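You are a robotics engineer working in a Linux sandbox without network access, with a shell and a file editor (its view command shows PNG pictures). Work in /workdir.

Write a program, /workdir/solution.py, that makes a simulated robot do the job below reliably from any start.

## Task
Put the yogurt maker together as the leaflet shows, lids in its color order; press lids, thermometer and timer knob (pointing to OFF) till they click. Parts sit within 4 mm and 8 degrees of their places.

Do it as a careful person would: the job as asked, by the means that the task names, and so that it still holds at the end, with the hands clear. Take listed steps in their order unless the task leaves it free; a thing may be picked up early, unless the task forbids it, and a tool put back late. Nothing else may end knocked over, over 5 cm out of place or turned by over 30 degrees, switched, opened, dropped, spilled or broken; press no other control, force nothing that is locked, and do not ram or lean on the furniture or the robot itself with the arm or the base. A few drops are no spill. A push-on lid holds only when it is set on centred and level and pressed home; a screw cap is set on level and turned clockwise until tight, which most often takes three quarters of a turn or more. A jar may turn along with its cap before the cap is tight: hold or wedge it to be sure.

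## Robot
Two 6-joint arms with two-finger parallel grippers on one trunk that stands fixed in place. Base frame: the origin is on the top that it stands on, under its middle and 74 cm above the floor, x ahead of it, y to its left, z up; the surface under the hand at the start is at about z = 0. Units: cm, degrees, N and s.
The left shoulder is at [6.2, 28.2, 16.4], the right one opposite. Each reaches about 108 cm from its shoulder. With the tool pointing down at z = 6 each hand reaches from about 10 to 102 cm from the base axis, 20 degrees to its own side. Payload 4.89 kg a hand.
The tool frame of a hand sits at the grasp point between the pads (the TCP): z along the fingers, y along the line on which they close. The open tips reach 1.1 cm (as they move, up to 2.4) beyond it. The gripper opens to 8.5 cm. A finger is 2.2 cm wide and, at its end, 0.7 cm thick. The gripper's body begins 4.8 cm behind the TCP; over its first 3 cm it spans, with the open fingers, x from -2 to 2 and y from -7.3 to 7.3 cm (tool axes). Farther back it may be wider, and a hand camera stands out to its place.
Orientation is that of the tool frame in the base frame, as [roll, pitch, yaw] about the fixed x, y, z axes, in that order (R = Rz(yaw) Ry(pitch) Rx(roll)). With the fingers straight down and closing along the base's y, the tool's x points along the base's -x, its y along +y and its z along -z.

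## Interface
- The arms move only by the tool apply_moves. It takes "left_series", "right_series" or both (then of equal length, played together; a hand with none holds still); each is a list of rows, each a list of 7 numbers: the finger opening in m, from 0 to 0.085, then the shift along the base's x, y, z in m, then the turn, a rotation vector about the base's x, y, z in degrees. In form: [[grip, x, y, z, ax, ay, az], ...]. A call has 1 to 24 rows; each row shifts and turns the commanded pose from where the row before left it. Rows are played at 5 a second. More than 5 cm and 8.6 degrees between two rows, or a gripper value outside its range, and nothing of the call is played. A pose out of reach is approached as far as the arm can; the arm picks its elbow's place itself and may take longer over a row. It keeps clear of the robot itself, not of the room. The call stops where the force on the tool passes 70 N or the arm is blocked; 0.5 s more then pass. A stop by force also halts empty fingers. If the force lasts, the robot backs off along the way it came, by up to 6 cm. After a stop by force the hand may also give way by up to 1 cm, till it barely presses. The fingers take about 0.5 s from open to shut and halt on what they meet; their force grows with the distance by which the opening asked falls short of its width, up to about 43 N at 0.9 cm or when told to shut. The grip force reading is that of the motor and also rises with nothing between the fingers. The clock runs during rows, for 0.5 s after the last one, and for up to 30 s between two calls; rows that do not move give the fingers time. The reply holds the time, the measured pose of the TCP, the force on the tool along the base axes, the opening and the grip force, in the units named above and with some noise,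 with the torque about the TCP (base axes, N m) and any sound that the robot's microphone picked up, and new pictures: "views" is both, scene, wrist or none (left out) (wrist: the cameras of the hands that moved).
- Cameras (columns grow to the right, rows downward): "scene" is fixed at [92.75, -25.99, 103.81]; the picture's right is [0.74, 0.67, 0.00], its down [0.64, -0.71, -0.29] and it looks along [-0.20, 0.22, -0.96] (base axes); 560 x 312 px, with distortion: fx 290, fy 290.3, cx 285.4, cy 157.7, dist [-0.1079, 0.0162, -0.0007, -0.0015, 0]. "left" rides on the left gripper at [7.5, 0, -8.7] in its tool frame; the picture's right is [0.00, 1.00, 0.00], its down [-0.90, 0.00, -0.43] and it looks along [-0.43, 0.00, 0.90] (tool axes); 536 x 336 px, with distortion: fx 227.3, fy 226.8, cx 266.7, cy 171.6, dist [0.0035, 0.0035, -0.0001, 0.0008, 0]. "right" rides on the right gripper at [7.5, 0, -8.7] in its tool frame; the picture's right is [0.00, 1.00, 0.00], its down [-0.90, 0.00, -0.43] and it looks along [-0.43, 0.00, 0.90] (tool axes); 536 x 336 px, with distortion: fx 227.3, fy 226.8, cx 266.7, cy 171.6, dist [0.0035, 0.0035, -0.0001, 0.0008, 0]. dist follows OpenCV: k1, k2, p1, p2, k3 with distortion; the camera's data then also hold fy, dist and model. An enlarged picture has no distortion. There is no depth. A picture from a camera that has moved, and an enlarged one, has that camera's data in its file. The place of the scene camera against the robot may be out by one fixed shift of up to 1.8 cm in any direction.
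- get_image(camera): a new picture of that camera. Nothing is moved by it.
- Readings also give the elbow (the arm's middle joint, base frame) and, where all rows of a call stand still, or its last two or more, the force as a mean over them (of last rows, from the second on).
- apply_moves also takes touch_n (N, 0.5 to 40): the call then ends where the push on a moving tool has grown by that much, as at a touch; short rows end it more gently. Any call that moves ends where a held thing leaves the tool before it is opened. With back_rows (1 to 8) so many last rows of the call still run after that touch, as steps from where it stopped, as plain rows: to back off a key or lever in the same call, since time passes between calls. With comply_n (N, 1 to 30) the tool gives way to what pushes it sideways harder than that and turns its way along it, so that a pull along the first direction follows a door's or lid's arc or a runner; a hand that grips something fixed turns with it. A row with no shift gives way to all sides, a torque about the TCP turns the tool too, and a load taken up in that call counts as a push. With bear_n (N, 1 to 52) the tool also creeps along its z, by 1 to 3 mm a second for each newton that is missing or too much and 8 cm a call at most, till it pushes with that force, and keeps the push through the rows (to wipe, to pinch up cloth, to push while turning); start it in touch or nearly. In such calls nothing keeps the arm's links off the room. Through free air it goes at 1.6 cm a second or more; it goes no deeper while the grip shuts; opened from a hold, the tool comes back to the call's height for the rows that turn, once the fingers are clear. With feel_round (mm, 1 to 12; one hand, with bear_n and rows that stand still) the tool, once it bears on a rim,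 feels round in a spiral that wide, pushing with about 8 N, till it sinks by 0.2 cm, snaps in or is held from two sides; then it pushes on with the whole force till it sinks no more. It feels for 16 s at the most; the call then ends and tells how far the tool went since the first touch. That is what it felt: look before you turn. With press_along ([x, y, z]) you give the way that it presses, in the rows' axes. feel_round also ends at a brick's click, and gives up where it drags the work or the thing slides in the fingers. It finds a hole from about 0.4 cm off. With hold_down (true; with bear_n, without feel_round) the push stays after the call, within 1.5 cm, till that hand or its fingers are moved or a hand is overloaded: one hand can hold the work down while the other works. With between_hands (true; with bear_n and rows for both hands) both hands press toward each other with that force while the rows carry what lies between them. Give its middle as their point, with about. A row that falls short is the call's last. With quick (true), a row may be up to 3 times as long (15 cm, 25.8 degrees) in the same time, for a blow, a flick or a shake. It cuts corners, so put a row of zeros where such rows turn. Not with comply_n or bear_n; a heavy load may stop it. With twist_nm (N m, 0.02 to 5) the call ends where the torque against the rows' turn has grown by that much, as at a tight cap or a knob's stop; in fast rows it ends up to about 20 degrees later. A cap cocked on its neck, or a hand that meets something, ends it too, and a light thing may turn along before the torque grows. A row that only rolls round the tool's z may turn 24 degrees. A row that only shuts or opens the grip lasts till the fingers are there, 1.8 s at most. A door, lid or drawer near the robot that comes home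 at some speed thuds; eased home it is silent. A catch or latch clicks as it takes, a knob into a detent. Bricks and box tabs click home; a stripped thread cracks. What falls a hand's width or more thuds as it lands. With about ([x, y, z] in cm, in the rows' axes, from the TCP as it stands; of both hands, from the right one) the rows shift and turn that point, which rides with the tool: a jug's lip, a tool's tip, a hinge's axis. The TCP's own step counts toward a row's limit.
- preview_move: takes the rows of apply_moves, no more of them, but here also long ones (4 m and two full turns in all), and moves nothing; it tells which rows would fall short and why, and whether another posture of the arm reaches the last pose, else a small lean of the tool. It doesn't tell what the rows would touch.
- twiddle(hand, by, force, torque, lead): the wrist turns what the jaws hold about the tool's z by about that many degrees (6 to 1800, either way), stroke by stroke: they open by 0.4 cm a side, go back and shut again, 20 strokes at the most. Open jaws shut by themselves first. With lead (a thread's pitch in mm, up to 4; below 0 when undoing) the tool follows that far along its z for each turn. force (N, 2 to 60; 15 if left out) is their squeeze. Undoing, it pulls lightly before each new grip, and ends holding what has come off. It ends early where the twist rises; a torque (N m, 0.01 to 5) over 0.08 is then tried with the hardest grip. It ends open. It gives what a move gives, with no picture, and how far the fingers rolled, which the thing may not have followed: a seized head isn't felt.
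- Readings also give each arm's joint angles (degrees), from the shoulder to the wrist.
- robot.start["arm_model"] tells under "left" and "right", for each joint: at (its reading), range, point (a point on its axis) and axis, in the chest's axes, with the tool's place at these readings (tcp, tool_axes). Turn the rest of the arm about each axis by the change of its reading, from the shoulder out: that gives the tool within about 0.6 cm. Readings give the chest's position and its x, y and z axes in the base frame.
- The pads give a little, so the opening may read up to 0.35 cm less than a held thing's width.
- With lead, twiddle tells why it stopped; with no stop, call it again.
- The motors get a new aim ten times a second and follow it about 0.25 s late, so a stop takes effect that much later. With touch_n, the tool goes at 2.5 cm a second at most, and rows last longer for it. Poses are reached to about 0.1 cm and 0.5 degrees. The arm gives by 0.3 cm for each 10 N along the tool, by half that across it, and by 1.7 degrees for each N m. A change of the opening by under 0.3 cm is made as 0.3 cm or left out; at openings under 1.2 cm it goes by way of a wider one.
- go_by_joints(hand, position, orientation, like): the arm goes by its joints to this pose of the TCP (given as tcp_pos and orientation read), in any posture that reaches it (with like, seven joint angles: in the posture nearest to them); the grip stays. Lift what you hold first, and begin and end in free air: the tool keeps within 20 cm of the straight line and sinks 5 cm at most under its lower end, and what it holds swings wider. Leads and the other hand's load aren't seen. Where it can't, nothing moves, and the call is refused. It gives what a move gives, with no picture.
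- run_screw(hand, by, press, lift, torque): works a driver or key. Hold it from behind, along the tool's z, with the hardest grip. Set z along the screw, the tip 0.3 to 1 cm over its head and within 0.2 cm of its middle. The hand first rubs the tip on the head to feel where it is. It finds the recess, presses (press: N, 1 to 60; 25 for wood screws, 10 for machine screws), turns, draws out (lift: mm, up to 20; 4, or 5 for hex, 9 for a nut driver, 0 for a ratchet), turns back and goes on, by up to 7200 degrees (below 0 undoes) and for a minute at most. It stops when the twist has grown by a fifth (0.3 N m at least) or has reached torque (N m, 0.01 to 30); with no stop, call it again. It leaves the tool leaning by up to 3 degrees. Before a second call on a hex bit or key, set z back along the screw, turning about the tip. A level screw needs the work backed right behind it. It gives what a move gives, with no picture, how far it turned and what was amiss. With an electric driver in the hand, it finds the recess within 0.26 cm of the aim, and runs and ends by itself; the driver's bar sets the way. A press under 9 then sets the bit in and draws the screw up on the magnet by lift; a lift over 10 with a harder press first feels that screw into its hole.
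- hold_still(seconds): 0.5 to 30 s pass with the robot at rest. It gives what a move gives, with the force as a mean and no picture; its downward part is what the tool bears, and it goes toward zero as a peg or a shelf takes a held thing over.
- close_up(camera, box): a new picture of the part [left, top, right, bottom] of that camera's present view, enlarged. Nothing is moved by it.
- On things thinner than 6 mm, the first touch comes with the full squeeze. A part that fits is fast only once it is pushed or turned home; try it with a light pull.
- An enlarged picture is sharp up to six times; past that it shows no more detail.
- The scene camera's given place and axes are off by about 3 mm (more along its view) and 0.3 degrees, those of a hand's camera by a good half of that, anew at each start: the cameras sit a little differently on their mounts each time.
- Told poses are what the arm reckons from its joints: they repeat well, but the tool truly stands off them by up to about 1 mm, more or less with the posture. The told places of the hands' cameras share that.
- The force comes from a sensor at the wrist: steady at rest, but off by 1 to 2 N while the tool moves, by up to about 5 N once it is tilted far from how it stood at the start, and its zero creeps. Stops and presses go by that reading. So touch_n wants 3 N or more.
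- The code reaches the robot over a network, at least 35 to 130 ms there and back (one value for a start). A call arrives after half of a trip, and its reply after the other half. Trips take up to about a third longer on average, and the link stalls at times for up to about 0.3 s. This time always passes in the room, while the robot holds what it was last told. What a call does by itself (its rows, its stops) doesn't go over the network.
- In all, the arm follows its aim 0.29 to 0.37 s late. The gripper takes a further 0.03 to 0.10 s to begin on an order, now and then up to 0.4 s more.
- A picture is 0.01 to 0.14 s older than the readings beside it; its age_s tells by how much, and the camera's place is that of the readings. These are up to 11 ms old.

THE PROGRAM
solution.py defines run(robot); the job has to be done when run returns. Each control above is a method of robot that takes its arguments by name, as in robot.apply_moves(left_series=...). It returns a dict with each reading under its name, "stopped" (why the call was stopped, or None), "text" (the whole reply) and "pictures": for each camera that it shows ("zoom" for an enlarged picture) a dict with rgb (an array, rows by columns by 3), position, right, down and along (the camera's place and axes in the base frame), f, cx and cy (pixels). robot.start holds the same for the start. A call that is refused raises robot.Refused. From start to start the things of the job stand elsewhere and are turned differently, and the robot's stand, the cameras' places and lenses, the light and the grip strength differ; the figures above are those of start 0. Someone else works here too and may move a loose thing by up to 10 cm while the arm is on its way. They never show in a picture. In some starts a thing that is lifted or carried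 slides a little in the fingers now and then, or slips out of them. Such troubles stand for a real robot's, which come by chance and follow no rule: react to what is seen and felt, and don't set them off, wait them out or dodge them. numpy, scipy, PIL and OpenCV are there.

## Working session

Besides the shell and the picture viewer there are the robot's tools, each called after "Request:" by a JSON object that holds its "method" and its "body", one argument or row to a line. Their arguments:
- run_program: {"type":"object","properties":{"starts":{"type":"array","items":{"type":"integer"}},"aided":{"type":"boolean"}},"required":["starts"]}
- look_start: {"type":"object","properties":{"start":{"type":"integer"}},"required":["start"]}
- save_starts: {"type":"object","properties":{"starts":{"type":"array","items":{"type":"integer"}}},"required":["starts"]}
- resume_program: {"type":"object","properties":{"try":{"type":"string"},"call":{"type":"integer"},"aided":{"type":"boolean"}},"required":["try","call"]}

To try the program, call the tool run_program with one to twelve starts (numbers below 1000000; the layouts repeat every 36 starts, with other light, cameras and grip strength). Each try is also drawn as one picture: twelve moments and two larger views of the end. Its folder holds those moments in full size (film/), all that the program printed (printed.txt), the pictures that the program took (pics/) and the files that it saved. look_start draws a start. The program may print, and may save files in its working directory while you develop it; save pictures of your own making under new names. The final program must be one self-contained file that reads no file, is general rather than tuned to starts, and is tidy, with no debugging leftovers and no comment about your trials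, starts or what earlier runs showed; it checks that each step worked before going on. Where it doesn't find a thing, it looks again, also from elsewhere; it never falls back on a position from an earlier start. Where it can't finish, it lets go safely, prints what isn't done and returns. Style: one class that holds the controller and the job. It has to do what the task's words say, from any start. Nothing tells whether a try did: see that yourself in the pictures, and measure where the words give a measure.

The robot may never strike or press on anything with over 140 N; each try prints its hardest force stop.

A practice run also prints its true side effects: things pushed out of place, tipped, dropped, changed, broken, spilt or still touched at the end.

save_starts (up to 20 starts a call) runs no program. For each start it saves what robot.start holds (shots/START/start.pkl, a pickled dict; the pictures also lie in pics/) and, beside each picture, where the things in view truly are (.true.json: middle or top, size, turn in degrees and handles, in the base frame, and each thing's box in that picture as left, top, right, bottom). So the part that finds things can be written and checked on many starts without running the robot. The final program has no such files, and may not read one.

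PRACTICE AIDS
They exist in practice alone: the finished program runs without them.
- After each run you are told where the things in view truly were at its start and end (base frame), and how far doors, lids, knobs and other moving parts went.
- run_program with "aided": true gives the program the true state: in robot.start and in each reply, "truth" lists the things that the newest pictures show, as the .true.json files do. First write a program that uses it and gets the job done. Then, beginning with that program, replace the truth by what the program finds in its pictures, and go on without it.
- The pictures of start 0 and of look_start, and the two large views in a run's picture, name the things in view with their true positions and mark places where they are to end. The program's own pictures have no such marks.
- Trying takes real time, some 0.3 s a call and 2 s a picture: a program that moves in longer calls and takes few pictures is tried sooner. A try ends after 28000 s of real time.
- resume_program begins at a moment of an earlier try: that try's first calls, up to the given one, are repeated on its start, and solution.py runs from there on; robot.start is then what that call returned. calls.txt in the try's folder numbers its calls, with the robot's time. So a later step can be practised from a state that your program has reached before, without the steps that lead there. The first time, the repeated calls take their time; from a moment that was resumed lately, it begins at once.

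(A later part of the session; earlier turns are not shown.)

View /workdir/v/a.png

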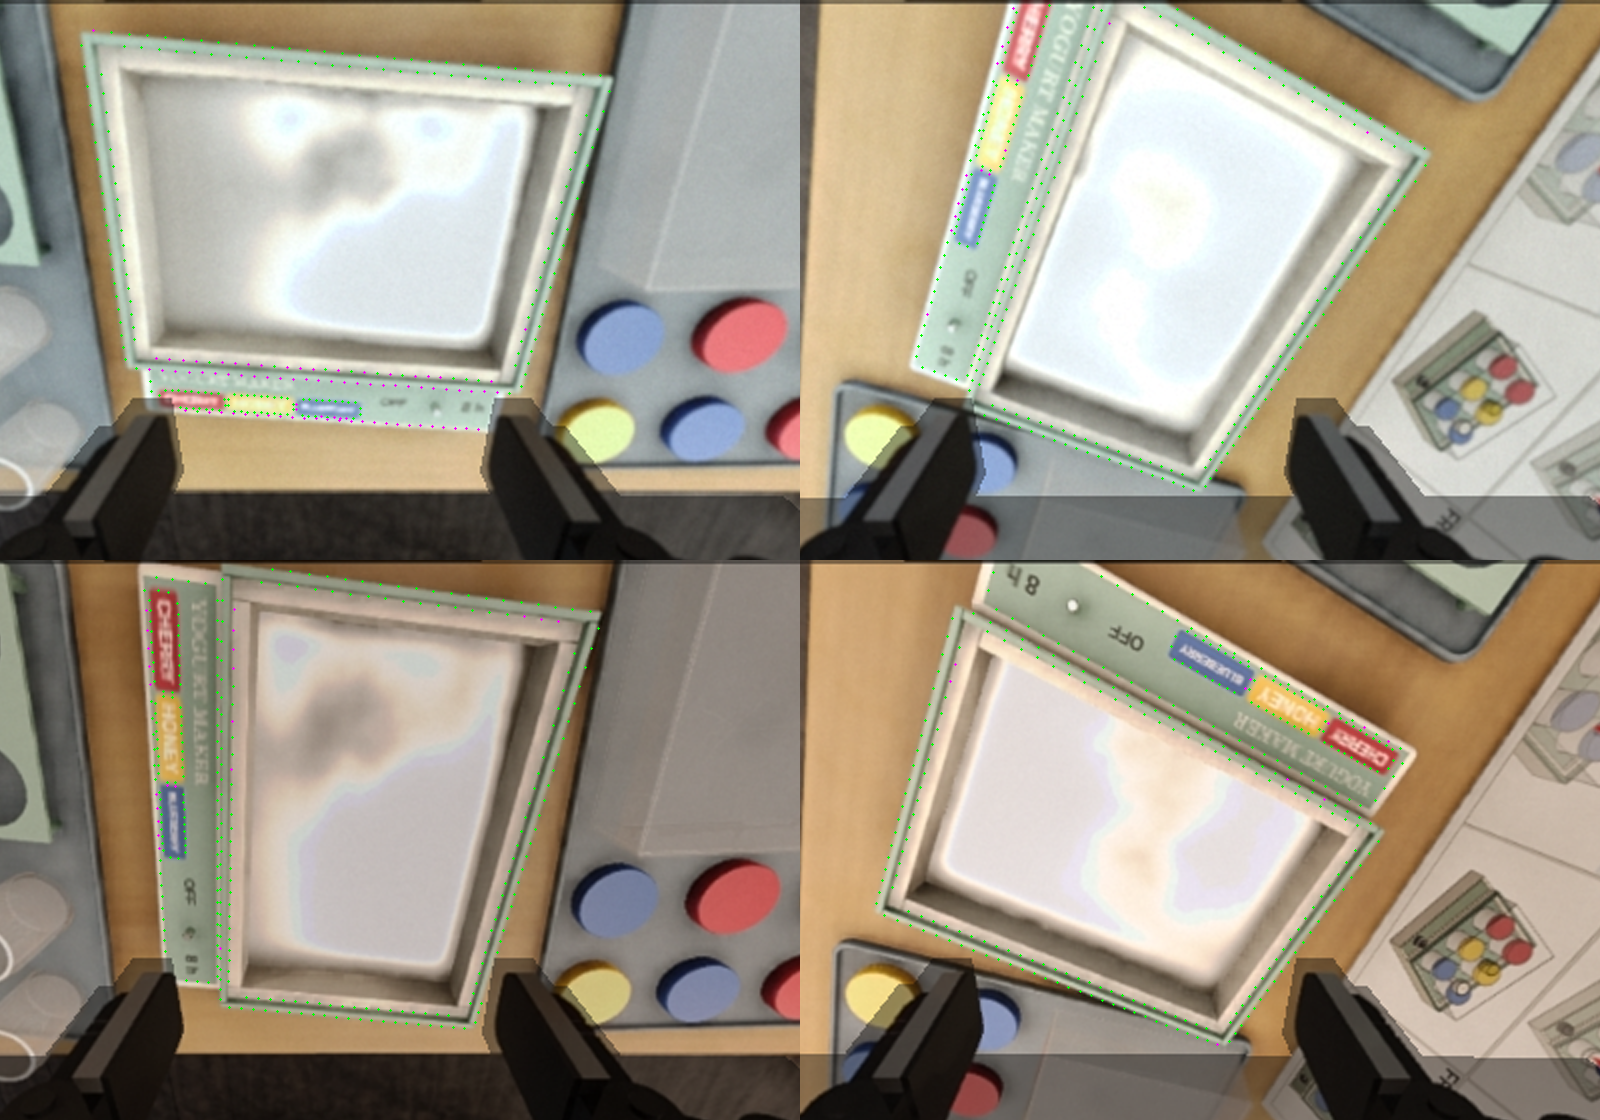

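```bash
cd /workdir && ls -la . src tools dev && cat src/10_head.py
```

```text
.:
total 48
drwxr-xr-x 10 agent agent 4096 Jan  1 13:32 .
drwxr-xr-x 22 root  root  4096 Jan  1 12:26 ..
drwxr-xr-x  2 agent agent 4096 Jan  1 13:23 dev
drwxr-xr-x  2 agent agent 4096 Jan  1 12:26 pics
drwxr-xr-x 18 agent agent 4096 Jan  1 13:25 runs
drwxr-xr-x 41 agent agent 4096 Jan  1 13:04 shots
-rw-r--r--  1 agent agent 4073 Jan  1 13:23 solution.py
drwxr-xr-x  2 agent agent 4096 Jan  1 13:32 src
drwxr-xr-x  3 agent agent 4096 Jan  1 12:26 start0
drwxr-xr-x  2 agent agent 4096 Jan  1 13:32 tools
drwxr-xr-x  2 agent agent 4096 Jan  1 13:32 v

dev:
total 24
drwxr-xr-x  2 agent agent 4096 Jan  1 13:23 .
drwxr-xr-x 10 agent agent 4096 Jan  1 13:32 ..
-rw-r--r--  1 agent agent 2059 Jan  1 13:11 base.py
-rw-r--r--  1 agent agent 1751 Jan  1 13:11 s1.py
-rw-r--r--  1 agent agent 2372 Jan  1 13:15 s2.py
-rw-r--r--  1 agent agent 2014 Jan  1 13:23 s3.py

src:
total 36
drwxr-xr-x  2 agent agent  4096 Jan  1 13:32 .
drwxr-xr-x 10 agent agent  4096 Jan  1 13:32 ..
-rw-r--r--  1 agent agent  2816 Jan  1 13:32 10_head.py
-rw-r--r--  1 agent agent  7772 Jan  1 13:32 30_shapes.py
-rw-r--r--  1 agent agent 12402 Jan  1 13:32 40_sight.py

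tools:
total 36
drwxr-xr-x  2 agent agent 4096 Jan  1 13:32 .
drwxr-xr-x 10 agent agent 4096 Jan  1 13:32 ..
-rw-r--r--  1 agent agent 2791 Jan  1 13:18 ba.py
-rw-r--r--  1 agent agent 1832 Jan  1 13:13 geo.py
-rw-r--r--  1 agent agent 1904 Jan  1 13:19 m1.py
-rw-r--r--  1 agent agent  864 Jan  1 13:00 mont.py
-rw-r--r--  1 agent agent 1661 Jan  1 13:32 off.py
-rw-r--r--  1 agent agent  800 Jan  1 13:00 summ.py
-rw-r--r--  1 agent agent  846 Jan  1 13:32 t1.py
"""Puts the yogurt maker together: knob, rack, jars, lids, cover, thermometer.

The hand cameras find each part by its known outline. A held part is measured in
the fingers and its seat is measured below it before the part is set down.
Lengths are in cm, angles in degrees, poses are 4 x 4 matrices.
"""
from types import SimpleNamespace

import cv2
import numpy as np
from scipy.ndimage import gaussian_filter1d
from scipy.optimize import least_squares
from scipy.spatial.transform import Rotation

UP = np.array([0.0, 0.0, 1.0])
SIDE = {"left": 1, "right": -1}
OTHER = {"left": "right", "right": "left"}
CAMERA = np.array([7.5, 0.0, -8.7])

# The base's frame has its origin under the middle of the well, with x to the
# right and y to the back for someone who faces the panel.
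TRAY_Z, WELL_Z, PANEL_Z, LEDGE_Z, RIM_Z = 0.5, 2.2, 4.0, 5.0, 5.7
SHAFT = (7.5, -10.8)
LABELS = {"red": (-10.87, -6.55), "yellow": (-6.33, -1.95), "blue": (-1.75, 2.55)}
HOLES = [(x, y) for x in (-7.2, 0.0, 7.2) for y in (3.9, -3.9)]
HOLE_R, PLATE_H, POST_H = 2.55, 2.2, 4.6
KNOB_R, KNOB_H = 1.38, 1.6
JAR_R, JAR_H, MOUTH_R = 2.4, 6.8, 2.07
LID_R, LID_H = 2.65, 1.25
COVER_H, HANDLE_R, HANDLE_H = 5.7, 1.5, 7.7
GROMMET_X, GROMMET_R, GROMMET_H = 7.2, 0.9, 6.25
HEAD_R, HEAD_H, STEM_R, STEM_L, NEEDLE_AT = 1.7, 1.2, 0.18, 3.8, 164.0
HOLDER_R, HOLDER_H = 0.8, 4.2

# What is more inside an edge than outside it, as weights of red, green, blue.
TINT = {"any": (0, 0, 0), "line": (0.33, 0.34, 0.33), "light": (0.33, 0.34, 0.33),
        "dark": (-0.33, -0.34, -0.33), "green": (-1, 1, 0), "red": (0.7, -0.7, 0),
        "yellow": (0.4, 0.4, -0.8), "blue": (-0.5, -0.5, 1)}


def turn(axis, angle):
    return Rotation.from_euler(axis, angle, degrees=True).as_matrix()


def frame(position=(0, 0, 0), rotation=None, yaw=0.0):
    pose = np.eye(4)
    pose[:3, :3] = turn("z", yaw) if rotation is None else rotation
    pose[:3, 3] = position
    return pose


def carry(pose, points):
    return np.asarray(points, float) @ pose[:3, :3].T + pose[:3, 3]


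def heading(vector):
    return float(np.degrees(np.arctan2(vector[1], vector[0])))


def wrap(angle):
    return (angle + 180.0) % 360.0 - 180.0


def tilt(pose):
    return float(np.degrees(np.arccos(np.clip(pose[2, 2], -1, 1))))


def apart(a, b):
    """The level distance between two poses."""
    return float(np.linalg.norm(a[:2, 3] - b[:2, 3]))


def ramp(x, low, high):
    return np.clip((x - low) / (high - low), 0, 1)


def downward(yaw):
    """The tool's rotation with the fingers straight down; at 0 the camera is on the robot's side."""
    return turn("z", yaw) @ np.diag([-1.0, 1.0, -1.0])


def tip_reach(gap):
    """How far the finger tips stand beyond the TCP at an opening."""
    return float(np.interp(gap, [0, 3, 5, 6.5, 8.5], [2.42, 2.36, 2.1, 1.77, 1.08]))
```

```bash
cd /workdir && cat src/30_shapes.py src/40_sight.py
```

```text
    # ---------------------------------------------------------------- shapes

    @staticmethod
    def ring(radius, z, centre=(0, 0), count=40):
        """Points, tangents and outward directions of a level circle."""
        a = (np.arange(count) + 0.5) * 2 * np.pi / count
        out = np.stack([np.cos(a), np.sin(a), 0 * a], 1)
        return np.array([*centre, z]) + radius * out, np.cross(UP, out), out

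    @staticmethod
    def line(start, end, out, spacing):
        start, end = np.array(start, float), np.array(end, float)
        length = np.linalg.norm(end - start)
        count = max(1, int(round(length / spacing)))
        points = start + np.outer((np.arange(count) + 0.5) / count, end - start)
        return points, np.tile((end - start) / length, (count, 1)), np.tile(out, (count, 1))

    def oblong(self, x0, x1, y0, y1, z, spacing, corner=0.2):
        sides = [self.line((x0 + corner, y, z), (x1 - corner, y, z), (0.0, s, 0.0), spacing)
                 for y, s in ((y0, -1), (y1, 1))]
        sides += [self.line((x, y0 + corner, z), (x, y1 - corner, z), (s, 0.0, 0.0), spacing)
                  for x, s in ((x0, -1), (x1, 1))]
        return tuple(np.concatenate(a) for a in zip(*sides))

    @staticmethod
    def wall_shown(curve, eye):
        return np.einsum("ij,ij->i", curve[2], eye - curve[0]) > 0

    @staticmethod
    def only(curve, keep):
        return tuple(a[keep] for a in curve)

    def skirt(self, curve, eye, depth):
        """The outline of a wall that hangs from a curve: its foot where it faces the eye."""
        return curve[0] - np.outer(self.wall_shown(curve, eye) * depth, UP), curve[1], curve[2]

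    def flanks(self, radius, z0, z1, eye, centre=(0, 0), spacing=0.25):
        """The two straight outlines of an upright cylinder."""
        d = eye[:2] - centre
        swing = np.arccos(min(1.0, radius / max(np.linalg.norm(d), 1e-6)))
        sides = []
        for a in np.arctan2(d[1], d[0]) + np.array([-swing, swing]):
            out = np.array([np.cos(a), np.sin(a), 0.0])
            foot = np.array([*centre, 0.0]) + radius * out
            sides.append(self.line(foot + z0 * UP, foot + z1 * UP, out, spacing))
        both = tuple(np.concatenate(a) for a in zip(*sides))
        return self.only(both, np.full(len(both[0]), np.linalg.norm(d) > 0.2 * abs(eye[2] - z1)))

    def drum(self, radius, z0, z1, eye, centre=(0, 0), count=40, face=False):
        """The outline of an upright cylinder; with face, all the edge of its nearer end too."""
        near, far = (z1, z0) if eye[2] > (z0 + z1) / 2 else (z0, z1)
        top = self.ring(radius, near, centre, count)
        curves = [self.skirt(top, eye, near - far), self.flanks(radius, z0, z1, eye, centre)]
        if face:
            curves.append(self.only(top, self.wall_shown(top, eye)))
        return tuple(np.concatenate(a) for a in zip(*curves))

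    def outline(self, kind, eye):
        """The edges of a part as seen from an eye in its frame: points, tangents, outsides, tints."""
        if kind == "base":
            inner = self.oblong(-11.6, 11.6, -8.1, 8.1, RIM_Z, 0.8, 0.8)
            curves = [(self.skirt(self.oblong(-12, 12, -8.5, 8.5, RIM_Z, 0.8), eye, RIM_Z - LEDGE_Z), "green"),
                      (self.skirt((inner[0], inner[1], -inner[2]), eye, RIM_Z - LEDGE_Z), "green")]
            hidden = -8.5 - max(0.0, eye[1] + 8.5) * (RIM_Z - PANEL_Z) / (eye[2] - RIM_Z) - 0.2
            panel = [(self.oblong(*span, -12.3, -10.98, PANEL_Z, 0.45), c) for c, span in LABELS.items()]
            panel.append((self.oblong(-11.4, 11.4, -12.5, -9.1, PANEL_Z, 0.8), "dark"))
            curves += [(self.only(c, c[0][:, 1] < hidden), tint) for c, tint in panel]
        elif kind == "rack":
            rims = [self.ring(HOLE_R, PLATE_H, hole, 28) for hole in HOLES]
            rims = [(p, t, -o) for p, t, o in rims] + [self.oblong(-10.6, 10.6, -7.1, 7.1, PLATE_H, 0.7)]
            curves = [(self.only(c, ~self.wall_shown(c, eye)), "any") for c in rims]
        elif kind == "knob":
            curves = [(self.drum(KNOB_R, 0, KNOB_H, eye), "dark"),
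                      (self.oblong(0.1, 1.38, -0.15, 0.15, KNOB_H + 0.02, 0.09, 0.1), "light")]
        elif kind == "jar":
            curves = [(self.ring(MOUTH_R, JAR_H - 0.05, count=60), "line")]
        elif kind in LABELS:
            curves = [(self.drum(LID_R, 0, LID_H, eye, count=60, face=True), kind)]
        elif kind == "cover":
            curves = [(self.drum(HANDLE_R, COVER_H, HANDLE_H, eye), "green"),
                      (self.drum(GROMMET_R, COVER_H, GROMMET_H, eye, (GROMMET_X, 0)), "dark")]
        elif kind == "holder":
            curves = [(self.flanks(HOLDER_R, 0.6, HOLDER_H - 0.3, eye), "dark"),
                      (self.ring(0.28, HOLDER_H, count=16), "dark"),
                      (self.ring(HOLDER_R, HOLDER_H, count=20), "any")]
        else:
            stem = self.flanks(STEM_R, -HEAD_H - STEM_L + 0.3, -HEAD_H - 0.1, eye, spacing=0.2)
            if eye[2] > -HEAD_H:
                behind = (-HEAD_H - stem[0][:, 2]) / (eye[2] - stem[0][:, 2]) * np.linalg.norm(eye[:2])
                stem = self.only(stem, behind > HEAD_R + 0.2)
            curves = [(self.drum(HEAD_R, -HEAD_H, 0, eye, face=True), "any"), (stem, "any")]
        points, tangents, outs = (np.concatenate([c[k] for c, _ in curves]) for k in range(3))
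        return points, tangents, outs, np.concatenate([np.full(len(c[0]), t, object) for c, t in curves])

    def patches(self, kind):
        """Places on a part that show (+1) or lack (-1) a colour, in groups of equal weight."""
        def disc(radius, z, centre=(0, 0)):
            return np.concatenate([self.ring(radius * k, z, centre, n)[0] for k, n in ((0.35, 3), (0.75, 8))])

        def round_(radius, z, centre=(0, 0)):
            return self.ring(radius, z, centre, 12)[0]

        if kind == "base":
            groups = [(self.oblong(-11.8, 11.8, -8.3, 8.3, RIM_Z, 2.5)[0], "green", 1),
                      (self.oblong(-10.6, 10.6, -7.1, 7.1, RIM_Z, 4)[0], "green", -1),
                      (self.line((3, -11.6, PANEL_Z), (11, -11.6, PANEL_Z), UP, 1.5)[0], "green", 1)]
            return groups + [(self.line((a, -11.65, PANEL_Z), (b, -11.65, PANEL_Z), UP, 0.9)[0], colour, 1)
                             for colour, (a, b) in LABELS.items()]
        if kind == "rack":
            plate = [(x, y, PLATE_H) for x in (-10, -3.6, 3.6, 10) for y in (-6.4, -3.9, 3.9, 6.4)]
            plate += [(x, 0, PLATE_H) for x in (-9.5, -7.2, 0, 7.2, 9.5)]
            holes = np.concatenate([self.ring(1.7, PLATE_H, hole, 4)[0] for hole in HOLES])
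            return [(np.array(plate), "green", 1), (holes, "green", -1)]
        if kind == "knob":
            return [(disc(KNOB_R, KNOB_H), "dark", 1), (round_(KNOB_R + 1.0, KNOB_H), "dark", -1),
                    (self.line((0.3, 0, KNOB_H), (1.3, 0, KNOB_H), UP, 0.25)[0], "line", 1)]
        if kind == "jar":
            return [(self.ring(MOUTH_R, JAR_H, count=28)[0], "line", 1),
                    (self.ring(MOUTH_R, JAR_H, count=20)[0], "line", 1), (round_(1.4, JAR_H), "line", -1)]
        if kind in LABELS:
            return [(disc(LID_R, LID_H), kind, 1), (round_(LID_R - 0.35, LID_H), kind, 1),
                    (round_(LID_R + 0.9, LID_H), kind, -1)]
        if kind == "cover":
            return [(disc(HANDLE_R, HANDLE_H), "green", 1), (round_(HANDLE_R + 1.6, HANDLE_H), "green", -1),
                    (self.ring(0.62, GROMMET_H, (GROMMET_X, 0), 8)[0], "dark", 1),
                    (round_(GROMMET_R + 0.8, GROMMET_H, (GROMMET_X, 0)), "dark", -1)]
        if kind == "holder":
            return [(self.ring(0.08, HOLDER_H, count=3)[0], "spot", 1), (round_(0.56, HOLDER_H), "spot", -1)]
        return []

    # ---------------------------------------------------------------- seeing

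    def make_view(self, hand, picture, tool, gap):
        """A picture with its camera, the tool's pose and a mask of what the fingers leave free."""
        axes = np.stack([picture["right"], picture["down"], picture["along"]], 1)
        view = SimpleNamespace(
            hand=hand, rgb=np.asarray(picture["rgb"], np.float32), tool=tool, gap=gap,
            told=frame(picture["position"], Rotation.from_matrix(axes).as_matrix()),
            focal=np.array([picture["f"], picture.get("fy", picture["f"])]),
            centre=np.array([picture["cx"], picture["cy"]]), dist=picture.get("dist"))
        view.pose = view.told @ self.mount[hand]
        view.free = np.zeros(view.rgb.shape[:2], np.uint8)
        view.free[2:-2, 2:-2] = 1
        tip, half = tip_reach(gap), gap / 2
        for side in (-1, 1):
            for x, y0, y1, z0, z1 in ((1.2, half - 0.1, half + 0.85, tip - 4, tip + 0.1),
                                      (1.0, half, half + 1.35, tip - 4, tip - 0.8),
                                      (1.8, 0, half + 3.4, -5.2, tip - 3.9), (1.8, 0, 8, -7, -5)):
                self.hide(view, carry(tool, [(a, side * b, c) for a in (-x, x) for b in (y0, y1) for c in (z0, z1)]))
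        return view

    def hide(self, view, points):
        """Marks the picture as not to be trusted within the hull of some points."""
        pixels = np.clip(self.project(view, points), -4000, 4000).astype(np.int32)
        cv2.fillConvexPoly(view.free, cv2.convexHull(pixels), 0)

    @staticmethod
    def project(view, points, pose=None):
        pose = view.pose if pose is None else pose
        local = (points - pose[:3, 3]) @ pose[:3, :3]
        flat = local[..., :2] / np.maximum(local[..., 2:], 0.5)
        if view.dist is not None:
            k1, k2, p1, p2 = view.dist[:4]
            x, y = np.clip(flat[..., 0], -3, 3), np.clip(flat[..., 1], -3, 3)
            r2 = x * x + y * y
            gain = 1 + k1 * r2 + k2 * r2 * r2
            flat = np.stack([x * gain + 2 * p1 * x * y + p2 * (r2 + 2 * x * x),
                             y * gain + 2 * p2 * x * y + p1 * (r2 + 2 * y * y)], -1)
        return flat * view.focal + view.centre

    @staticmethod
    def sample(image, pixels):
        pixels = np.asarray(pixels, np.float32)
        flat = pixels.reshape(len(pixels), -1, 2)
        values = cv2.remap(image, flat[..., 0], flat[..., 1], cv2.INTER_LINEAR)
        return values.reshape(pixels.shape[:-1] + image.shape[2:])

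    def plan_view(self, view, place, xs, ys):
        """The picture laid out on the x-y plane of a pose, and where it can be trusted."""
        points = carry(place, np.stack([*np.meshgrid(xs, ys), np.zeros((len(ys), len(xs)))], -1))
        pixels = self.project(view, points)
        ratio = view.focal[0] * (xs[1] - xs[0]) / abs((view.pose[:3, 3] - place[:3, 3]) @ place[:3, 2])
        rgb = cv2.GaussianBlur(view.rgb, (0, 0), 0.4 * ratio) if ratio > 1.5 else view.rgb
        return self.sample(rgb, pixels), self.sample(view.free, pixels).astype(np.float32)

    @staticmethod
    def cue(name, rgb, cell):
        """How much each cell of a plan view shows a colour or a kind of mark, from 0 to 1."""
        log = np.log(cv2.GaussianBlur(rgb, (0, 0), 0.6) + 8)
        a, b, level = log[..., 0] - log[..., 1], log[..., 2] - log[..., 1], log.mean(2)
        if name == "green":
            return ramp(-a - b, 0.06, 0.13) * ramp(b - a, -0.3, -0.18)
        if name == "red":
            return ramp(a + b, 0.06, 0.18) * ramp(a, 0.1, 0.2)
        if name == "blue":
            return ramp(b - a, 0.13, 0.24)
        if name == "yellow":
            return ramp(a - b, 0.15, 0.28) * ramp(-0.5 * b - a, -0.02, 0.04)
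        if name in ("cos", "sin"):
            gx, gy = cv2.Sobel(log, -1, 1, 0) / 8, cv2.Sobel(log, -1, 0, 1) / 8
            power = (gx * gx + gy * gy).mean(2) + 0.018 ** 2
            field = (gx * gx - gy * gy if name == "cos" else 2 * gx * gy).mean(2) / power
            return cv2.GaussianBlur(field, (0, 0), 0.7)
        width, operation, low, high = {"line": (0.8, cv2.MORPH_TOPHAT, 0.04, 0.16),
                                       "spot": (1.0, cv2.MORPH_BLACKHAT, 0.15, 0.5),
                                       "dark": (4.6, cv2.MORPH_BLACKHAT, 0.25, 0.55)}[name]
        size = 2 * int(round(width / cell / 2)) + 1
        kernel = cv2.getStructuringElement(cv2.MORPH_ELLIPSE if size < 15 else cv2.MORPH_RECT, (size, size))
        return ramp(cv2.morphologyEx(level, operation, kernel), low, high)

    def search(self, views, kind, stances, centre, reach, count=1):
        """The best matches of a part about a centre, as (score, pose); stances give height and rotation."""
        cell, rim = (0.25, 20) if kind in ("base", "rack") else (0.125, 9 if kind == "cover" else 6)
        inner, pad = int(reach / cell), int(rim / cell)
        size, steps = 2 * inner + 1, np.arange(-inner - pad, inner + pad + 1) * cell
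        plans, layers = {}, {}

        def layer(k, level, name):
            if (k, level) not in plans:
                plans[k, level] = self.plan_view(views[k], frame((*centre[:2], level * 0.2)), steps, steps)
            if (k, level, name) not in layers:
                rgb, free = plans[k, level]
                values = self.cue(name, rgb, cell)
                if name in ("cos", "sin"):
                    layers[k, level, name] = values * cv2.erode(free, np.ones((5, 5)))
                else:
                    layers[k, level, name] = (2 * values - 1) * free
            return layers[k, level, name]

        def add(total, k, point, name, weight):
            column, row = np.round(point[:2] / cell).astype(int) + pad
            window = layer(k, int(round(point[2] / 0.2)), name)[row:row + size, column:column + size]
            total += np.float32(weight) * window

        groups = self.patches(kind)
        best, which = np.full((size, size), -9, np.float32), np.zeros((size, size), int)
        for index, stance in enumerate(stances):
            total = np.zeros((size, size), np.float32)
            for k, view in enumerate(views):
                for points, name, sign in groups:
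                    for point in carry(stance, points):
                        add(total, k, point, name, sign / len(points))
                if kind in ("base", "rack", "cover"):
                    continue
                eye = view.pose[:3, 3] - (*centre[:2], 0)
                points, tangents = self.outline(kind, carry(np.linalg.inv(stance), eye))[:2]
                pick = np.linspace(0, len(points) - 1, 40).astype(int)
                for point, tangent in zip(carry(stance, points[pick]), tangents[pick] @ stance[:3, :3].T):
                    flat = tangent[:2] - tangent[2] * (eye - point)[:2] / (eye - point)[2]
                    angle = 2 * np.arctan2(flat[1], flat[0])
                    add(total, k, point, "cos", -np.cos(angle) / len(pick))
                    add(total, k, point, "sin", -np.sin(angle) / len(pick))
            which[total > best] = index
            best = np.maximum(best, total)
        best /= len(views) * (len(groups) + (kind not in ("base", "rack", "cover")))
        found = []
        for _ in range(count):
            row, column = np.unravel_index(np.argmax(best), best.shape)
            shift = (centre[0] + (column - inner) * cell, centre[1] + (row - inner) * cell, 0)
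            found.append((float(best[row, column]), frame(shift) @ stances[which[row, column]]))
            cv2.circle(best, (int(column), int(row)), int(2.0 / cell), -9, -1)
        return found

    def trace(self, view, kind, pose, reach):
        """Looks for the part's edges in a picture, within a reach (cm) of where a pose puts them."""
        points, tangents, outs, tints = self.outline(kind, carry(np.linalg.inv(pose), view.pose[:3, 3]))
        pixels = self.project(view, carry(pose, points))
        along = self.project(view, carry(pose, points + 0.01 * tangents)) - pixels
        outward = self.project(view, carry(pose, points + 0.01 * outs)) - pixels
        along /= np.linalg.norm(along, axis=1, keepdims=True) + 1e-9
        across = along[:, ::-1] * (1, -1)
        across *= np.where(np.sum(across * outward, 1, keepdims=True) < 0, -1, 1)
        scale = view.focal[0] / np.linalg.norm(carry(pose, points.mean(0)) - view.pose[:3, 3])
        span, ridge = max(reach * scale, 1.5), max(0.09 * scale, 1.0)
        margin = 3 * (ridge if kind == "jar" else 0.9)
        offsets = np.arange(-int(2 * (span + margin)), int(2 * (span + margin)) + 1) * 0.5
        grid = (pixels[:, None, None] + offsets[None, :, None, None] * across[:, None, None]
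                + np.array([-1.2, 0, 1.2])[None, None, :, None] * along[:, None, None])
        profiles = self.sample(view.rgb, grid).mean(2)
        free = self.sample(view.free, grid[:, :, 1]).astype(np.float32)
        seen = free[:, np.abs(offsets) <= 2].min(1) > 0
        weights = np.array([TINT[t] for t in tints], np.float32)
        if kind == "jar":
            response = -ridge ** 2 * gaussian_filter1d(profiles, 2 * ridge, 1, order=2, truncate=5) * 4
        else:
            response = -gaussian_filter1d(profiles, 1.8, 1, order=1) * 2
        response = np.where((tints == "any")[:, None], np.sqrt(np.mean(response ** 2, 2)),
                            np.einsum("nsc,nc->ns", response, weights))
        peak = np.zeros_like(response, bool)
        peak[:, 1:-1] = (response[:, 1:-1] > response[:, :-2]) & (response[:, 1:-1] >= response[:, 2:])
        peak &= (np.abs(offsets) <= span) & (cv2.erode(free, np.ones((1, 5))) > 0)
        merit = np.sqrt(np.maximum(response, 0)) * peak * np.exp(-0.7 * (offsets / span) ** 2)
        rows, k = np.arange(len(points)), np.clip(np.argmax(merit, 1), 1, len(offsets) - 2)
        before, top, after = (response[rows, k + d] for d in (-1, 0, 1))
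        offset = offsets[k] + 0.25 * (after - before) / np.maximum(2 * top - before - after, 1e-6)
        trust = ramp(top, 1.0, 3.5) * (merit[rows, k] > 0) * seen
        offset = np.where(trust > 0, offset, 0)
        return SimpleNamespace(points=points, across=across, found=pixels + offset[:, None] * across,
                               trust=trust, seen=seen, offset=offset, scale=scale, tints=tints)

    def refine(self, views, kind, start, freedom, axes=np.eye(3), reaches=(0.45, 0.25, 0.12), mount=False):
        """Fits a part's pose to its edges in some pictures, and on request the camera's mount too.

        freedom gives the expected shift along and turn about each of the axes. The result holds
        the pose, the share of the outline that is in view and the share of that which was found.
        """
        spread = np.array([*freedom, *[0.17 * mount] * 6], float)
        loose = spread > 0

        def unpack(x):
            full = np.zeros(12)
            full[loose] = x * spread[loose]
            spin = Rotation.from_rotvec(axes @ full[3:6], degrees=True).as_matrix()
            pose = frame(start[:3, 3] + axes @ full[:3], spin @ start[:3, :3])
            return pose, frame(full[6:9], Rotation.from_rotvec(full[9:], degrees=True).as_matrix())

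        def misfit(x):
            pose, camera = unpack(x)
            errors = []
            for view, t in zip(views, traces):
                pixels = self.project(view, carry(pose, t.points), view.told @ camera if mount else None)
                error = np.sum((pixels - t.found) * t.across, 1) / (0.5 * reach * t.scale * 0.5 + 0.15)
                errors.append(t.trust * np.sign(error) * np.sqrt(np.log1p(error * error)))
            return np.concatenate(errors + [0.5 * x])

        x = np.zeros(loose.sum())
        for reach in (*reaches, None):
            pose, camera = unpack(x)
            if mount:
                for view in views:
                    view.pose = view.told @ camera
            traces = [self.trace(view, kind, pose, reach or reaches[-1]) for view in views]
            if reach:
                x = least_squares(misfit, x, method="lm", xtol=1e-4, ftol=1e-5, max_nfev=300).x
        seen = np.concatenate([t.seen for t in traces])
        hits = np.concatenate([t.trust * (np.abs(t.offset) < max(1.0, 0.06 * t.scale)) for t in traces])
        return SimpleNamespace(pose=pose, mount=camera, seen=seen.mean(), match=hits.sum() / max(seen.sum(), 1))
```

```bash
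cd /workdir && cat tools/off.py tools/t1.py dev/base.py tools/mont.py; cat dev/s3.py
```

```text
import sys,pickle,time,glob; sys.path.insert(0,'tools')
from mont import mont
src=open('src/10_head.py').read()+"class J:\n    def __init__(self): self.mount={'left':np.eye(4),'right':np.eye(4)}\n"+open('src/30_shapes.py').read()+open('src/40_sight.py').read()
exec(src)
np.set_printoptions(precision=2,suppress=True,linewidth=200)
STARTS=[0,1,2,9,11,12,14,19,21,26,30,35]
def data(s): return pickle.load(open(glob.glob(f'runs/007_start{s}/data.pkl')[0],'rb'))
def views(j,D,tag,hand=None):
    return [j.make_view(e['hand'],e['pic'],frame(e['pos'],turn('xyz',e['ori'])),e['gap']) for e in D['log'] if e['tag']==tag and hand in (None,e['hand'])]
def true(D,name):
    out=[]
    for t in D['truth']:
        if name in t['name']:
            T=frame((*t['centre'][:2],t['foot_top_z'][0]),yaw=t['yaw'])
            out.append(T@frame((0,2.15,0)) if 'base' in name else T)
    return out
def err(a,b): return np.array([*(a[:3,3]-b[:3,3]),wrap(heading(a[:3,0])-heading(b[:3,0]))])
def draw(j,v,kind,pose,S=2,im=None,reach=0.12):
    if im is None:
        im=cv2.resize((v.rgb[:,:,::-1]*(0.6+0.4*v.free[...,None])).astype(np.uint8),None,fx=S,fy=S,interpolation=cv2.INTER_CUBIC)
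    t=j.trace(v,kind,pose,reach); q=j.project(v,carry(pose,t.points))
    for p,tr,o,se in zip(q,t.trust,t.offset,t.seen):
        if se: cv2.circle(im,tuple(int(round(c)) for c in (p+.5)*S-.5),1,(0,255,0) if tr>.5 and abs(o)<max(1,.06*t.scale) else (255,0,255),-1)
    return im
def crop(j,v,pose,im,S=2,w=200):
    c=(j.project(v,pose[:3,3])*S).astype(int); im=cv2.copyMakeBorder(im,w,w,w,w,0); c=np.clip(c,0,[im.shape[1]-2*w,im.shape[0]-2*w]); return im[c[1]:c[1]+2*w,c[0]:c[0]+2*w]
exec(open('tools/off.py').read())
ims=[];CAL={}
for s in STARTS:
    D=data(s); j=J(); t0=time.time()
    sv=views(j,D,'survey')
    sc,T=j.search(sv,'base',[frame(yaw=a) for a in np.arange(0,360,3)],(57,0),22)[0]
    tb=true(D,'base')[0]; o=f'{s} {sc:.2f} {err(T,tb)} {time.time()-t0:.1f}s'
    for h in ('right','left'):
        vs=views(j,D,'cal',h)+views(j,D,'survey',h)
        r=j.refine(vs,'base',T,(1,1,0,0,0,3),reaches=(0.8,0.5,0.3,0.15,0.1),mount=True)
        j.mount[h]=r.mount
        o+=f' | {err(r.pose,tb)[[0,1,3]]} m{r.match:.2f} {r.mount[:3,3]} {Rotation.from_matrix(r.mount[:3,:3]).as_rotvec(degrees=True)}'
        if s in (2,35) and h=='left': ims+=[draw(j,v,'base',r.pose)[:560,200:1000] for v in vs[:2]]
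    CAL[s]=j.mount
    print(o,f'{time.time()-t0:.1f}s')
pickle.dump(CAL,open('v/cal.pkl','wb'))
mont(ims,'v/a.png',2)
import numpy as np, cv2, time
from scipy.spatial.transform import Rotation as Rot
R0=np.diag([-1.,1,-1])
def Rz(a): return Rot.from_euler('z',a,degrees=True).as_matrix()
def Ry(a): return Rot.from_euler('y',a,degrees=True).as_matrix()
def Rx(a): return Rot.from_euler('x',a,degrees=True).as_matrix()
def down(yaw=0,lean=0): return Rz(yaw)@Ry(lean)@R0
class D:
    def __init__(s,robot):
        s.r=robot; s.last=robot.start; s.g={h:min(8.5,robot.start[h+'_finger_gap']) for h in('left','right')}
        s.truth={}
    def pose(s,h):
        return np.array(s.last[h+'_tcp_pos'],float),Rot.from_euler('xyz',s.last[h+'_orientation'],degrees=True).as_matrix()
    def rows(s,h,rows,**k):
        r=s.r.apply_moves(**{h+'_series':rows},**k); s.last=r
        if r['stopped']: print('STOP',r['stopped'])
        return r
    def move(s,h,p=None,R=None,g=None,step=4.5,hold=0,**k):
        p0,Rc=s.pose(h)
        if g is not None: s.g[h]=g
        dp=np.zeros(3) if p is None else np.array(p,float)-p0
        rv=np.zeros(3) if R is None else Rot.from_matrix(R@Rc.T).as_rotvec(degrees=True)
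        n=int(max(1,np.ceil(np.linalg.norm(dp)/step),np.ceil(np.linalg.norm(rv)/8.4)))
        rows=[[s.g[h]/100,*(dp/n/100).tolist(),*(rv/n).tolist()]]*n+[[s.g[h]/100,0,0,0,0,0,0]]*hold
        while rows:
            r=s.rows(h,rows[:24],**k); rows=rows[24:]
            if r['stopped']: break
        return r
    def cam_at(s,h,target,dist,yaw=0,lean=25.5):
        R=down(yaw,lean); al=R@np.array([-.4305,0,.9025])
        return s.move(h,np.array(target)-al*dist-R@np.array([7.5,0,-8.7]),R,hold=2)
    def pic(s,h): return s.r.get_image(camera=h)
    def zoom(s,h,z,cx=268,cy=168):
        w,hh=268/z,168/z
        return s.r.close_up(camera=h,box=[cx-w,cy-hh,cx+w,cy+hh])
    def show(s,h,tag=''):
        l=s.last; print(tag,l['time_s'],h,l[h+'_tcp_pos'],l[h+'_orientation'],'F',l[h+'_wrist_force'],'T',l[h+'_ft_torque'],'gap',l[h+'_finger_gap'],l[h+'_grip_force'],'J',l[h+'_joint angles'])
def things(r,name): return [t for t in r['truth'] if name in t['name']]
import sys, cv2, numpy as np
def mont(files,out,cols=3,scale=1.0,label=True):
    ims=[]
    for f in files:
        im=cv2.imread(f) if isinstance(f,str) else f
        im=cv2.resize(im,None,fx=scale,fy=scale,interpolation=cv2.INTER_CUBIC) if scale!=1 else im.copy()
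        if label and isinstance(f,str):
            t='/'.join(f.split('/')[-3:]).replace('/pics','')
            cv2.putText(im,t,(3,12),0,0.4,(0,0,0),3);cv2.putText(im,t,(3,12),0,0.4,(0,255,255),1)
        ims.append(im)
    h=max(i.shape[0] for i in ims);w=max(i.shape[1] for i in ims)
    rows=(len(ims)+cols-1)//cols
    M=np.zeros((rows*h,cols*w,3),np.uint8)
    for k,i in enumerate(ims):
        M[(k//cols)*h:(k//cols)*h+i.shape[0],(k%cols)*w:(k%cols)*w+i.shape[1]]=i
    cv2.imwrite(out,M)
if __name__=='__main__':
    mont(sys.argv[4:],sys.argv[1],int(sys.argv[2]),float(sys.argv[3]))
import pickle
def run(robot):
    d=D(robot); S=robot.start; log=[]
    def snap(h,tag,z=None,cy=168):
        r=d.pic(h) if z is None else d.zoom(h,z,cy=cy)
        p=r['pictures'][h if z is None else 'zoom']
        log.append(dict(tag=tag,hand=h,pic=p,pos=d.last[h+'_tcp_pos'],ori=d.last[h+'_orientation'],gap=d.last[h+'_finger_gap']))
    T=S['truth']
    b=np.array(things(S,'base')[0]['centre']); rk=np.array(things(S,'rack')[0]['centre']); cv=np.array(things(S,'cover')[0]['centre'])
    jars=[np.array(t['centre']) for t in T if t['name']=='yogurt jar']; lids=[np.array(t['centre']) for t in things(S,'lid')]
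    d.move('left',[52,30,36],down(0)); d.move('right',[52,-30,36],down(0)); snap('right','survey'); snap('left','survey')
    h='right'
    for yaw in (0,110,0,-110):
        d.move(h,[b[0],b[1],21],down(yaw),hold=1)
        if yaw or log[-1]['tag']!='cal': snap(h,'cal')
    d.move(h,[rk[0]+8,rk[1]-2,34],down(0),hold=1); snap(h,'tray')
    d.move(h,[rk[0],rk[1],22],down(0),hold=1); snap(h,'rack')
    d.move(h,[*jars[2][:2],17],down(0),hold=1); snap(h,'jar',2,150)
    d.move(h,[jars[0][0]-2.4,jars[0][1]-6.7,14],down(60),hold=1); snap(h,'knob',2,150)
    d.move(h,[52,-30,36],down(0))
    h='left'
    for yaw in (0,110,0,-110):
        d.move(h,[b[0],b[1],21],down(yaw),hold=1)
        if yaw or log[-1]['tag']!='cal' or log[-1]['hand']!=h: snap(h,'cal')
    d.move(h,[b[0]-4,b[1]+8,28],down(-160),hold=1); snap(h,'leaflet'); 
    d.move(h,[cv[0]+8,cv[1],34],down(-80)); d.move(h,R=down(0),hold=1); snap(h,'tray')
    d.move(h,[cv[0],cv[1],22],down(0),hold=1); snap(h,'cover')
    d.move(h,[*lids[0][:2],13],down(0),hold=1); snap(h,'lid',2,150)
    th=things(d.pic(h),'thermo') or things(S,'thermo'); T2=d.r.get_image(camera='scene')['truth']; th=np.array(th[0]['centre'])
    for yaw in (0,-110,0,110):
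        d.move(h,[*th[:2],16],down(yaw),hold=1)
        if yaw or log[-1]['tag']!='thermo': snap(h,'thermo',2.2,150)
    pickle.dump(dict(log=log,truth=T,truth2=T2),open('data.pkl','wb'))
```

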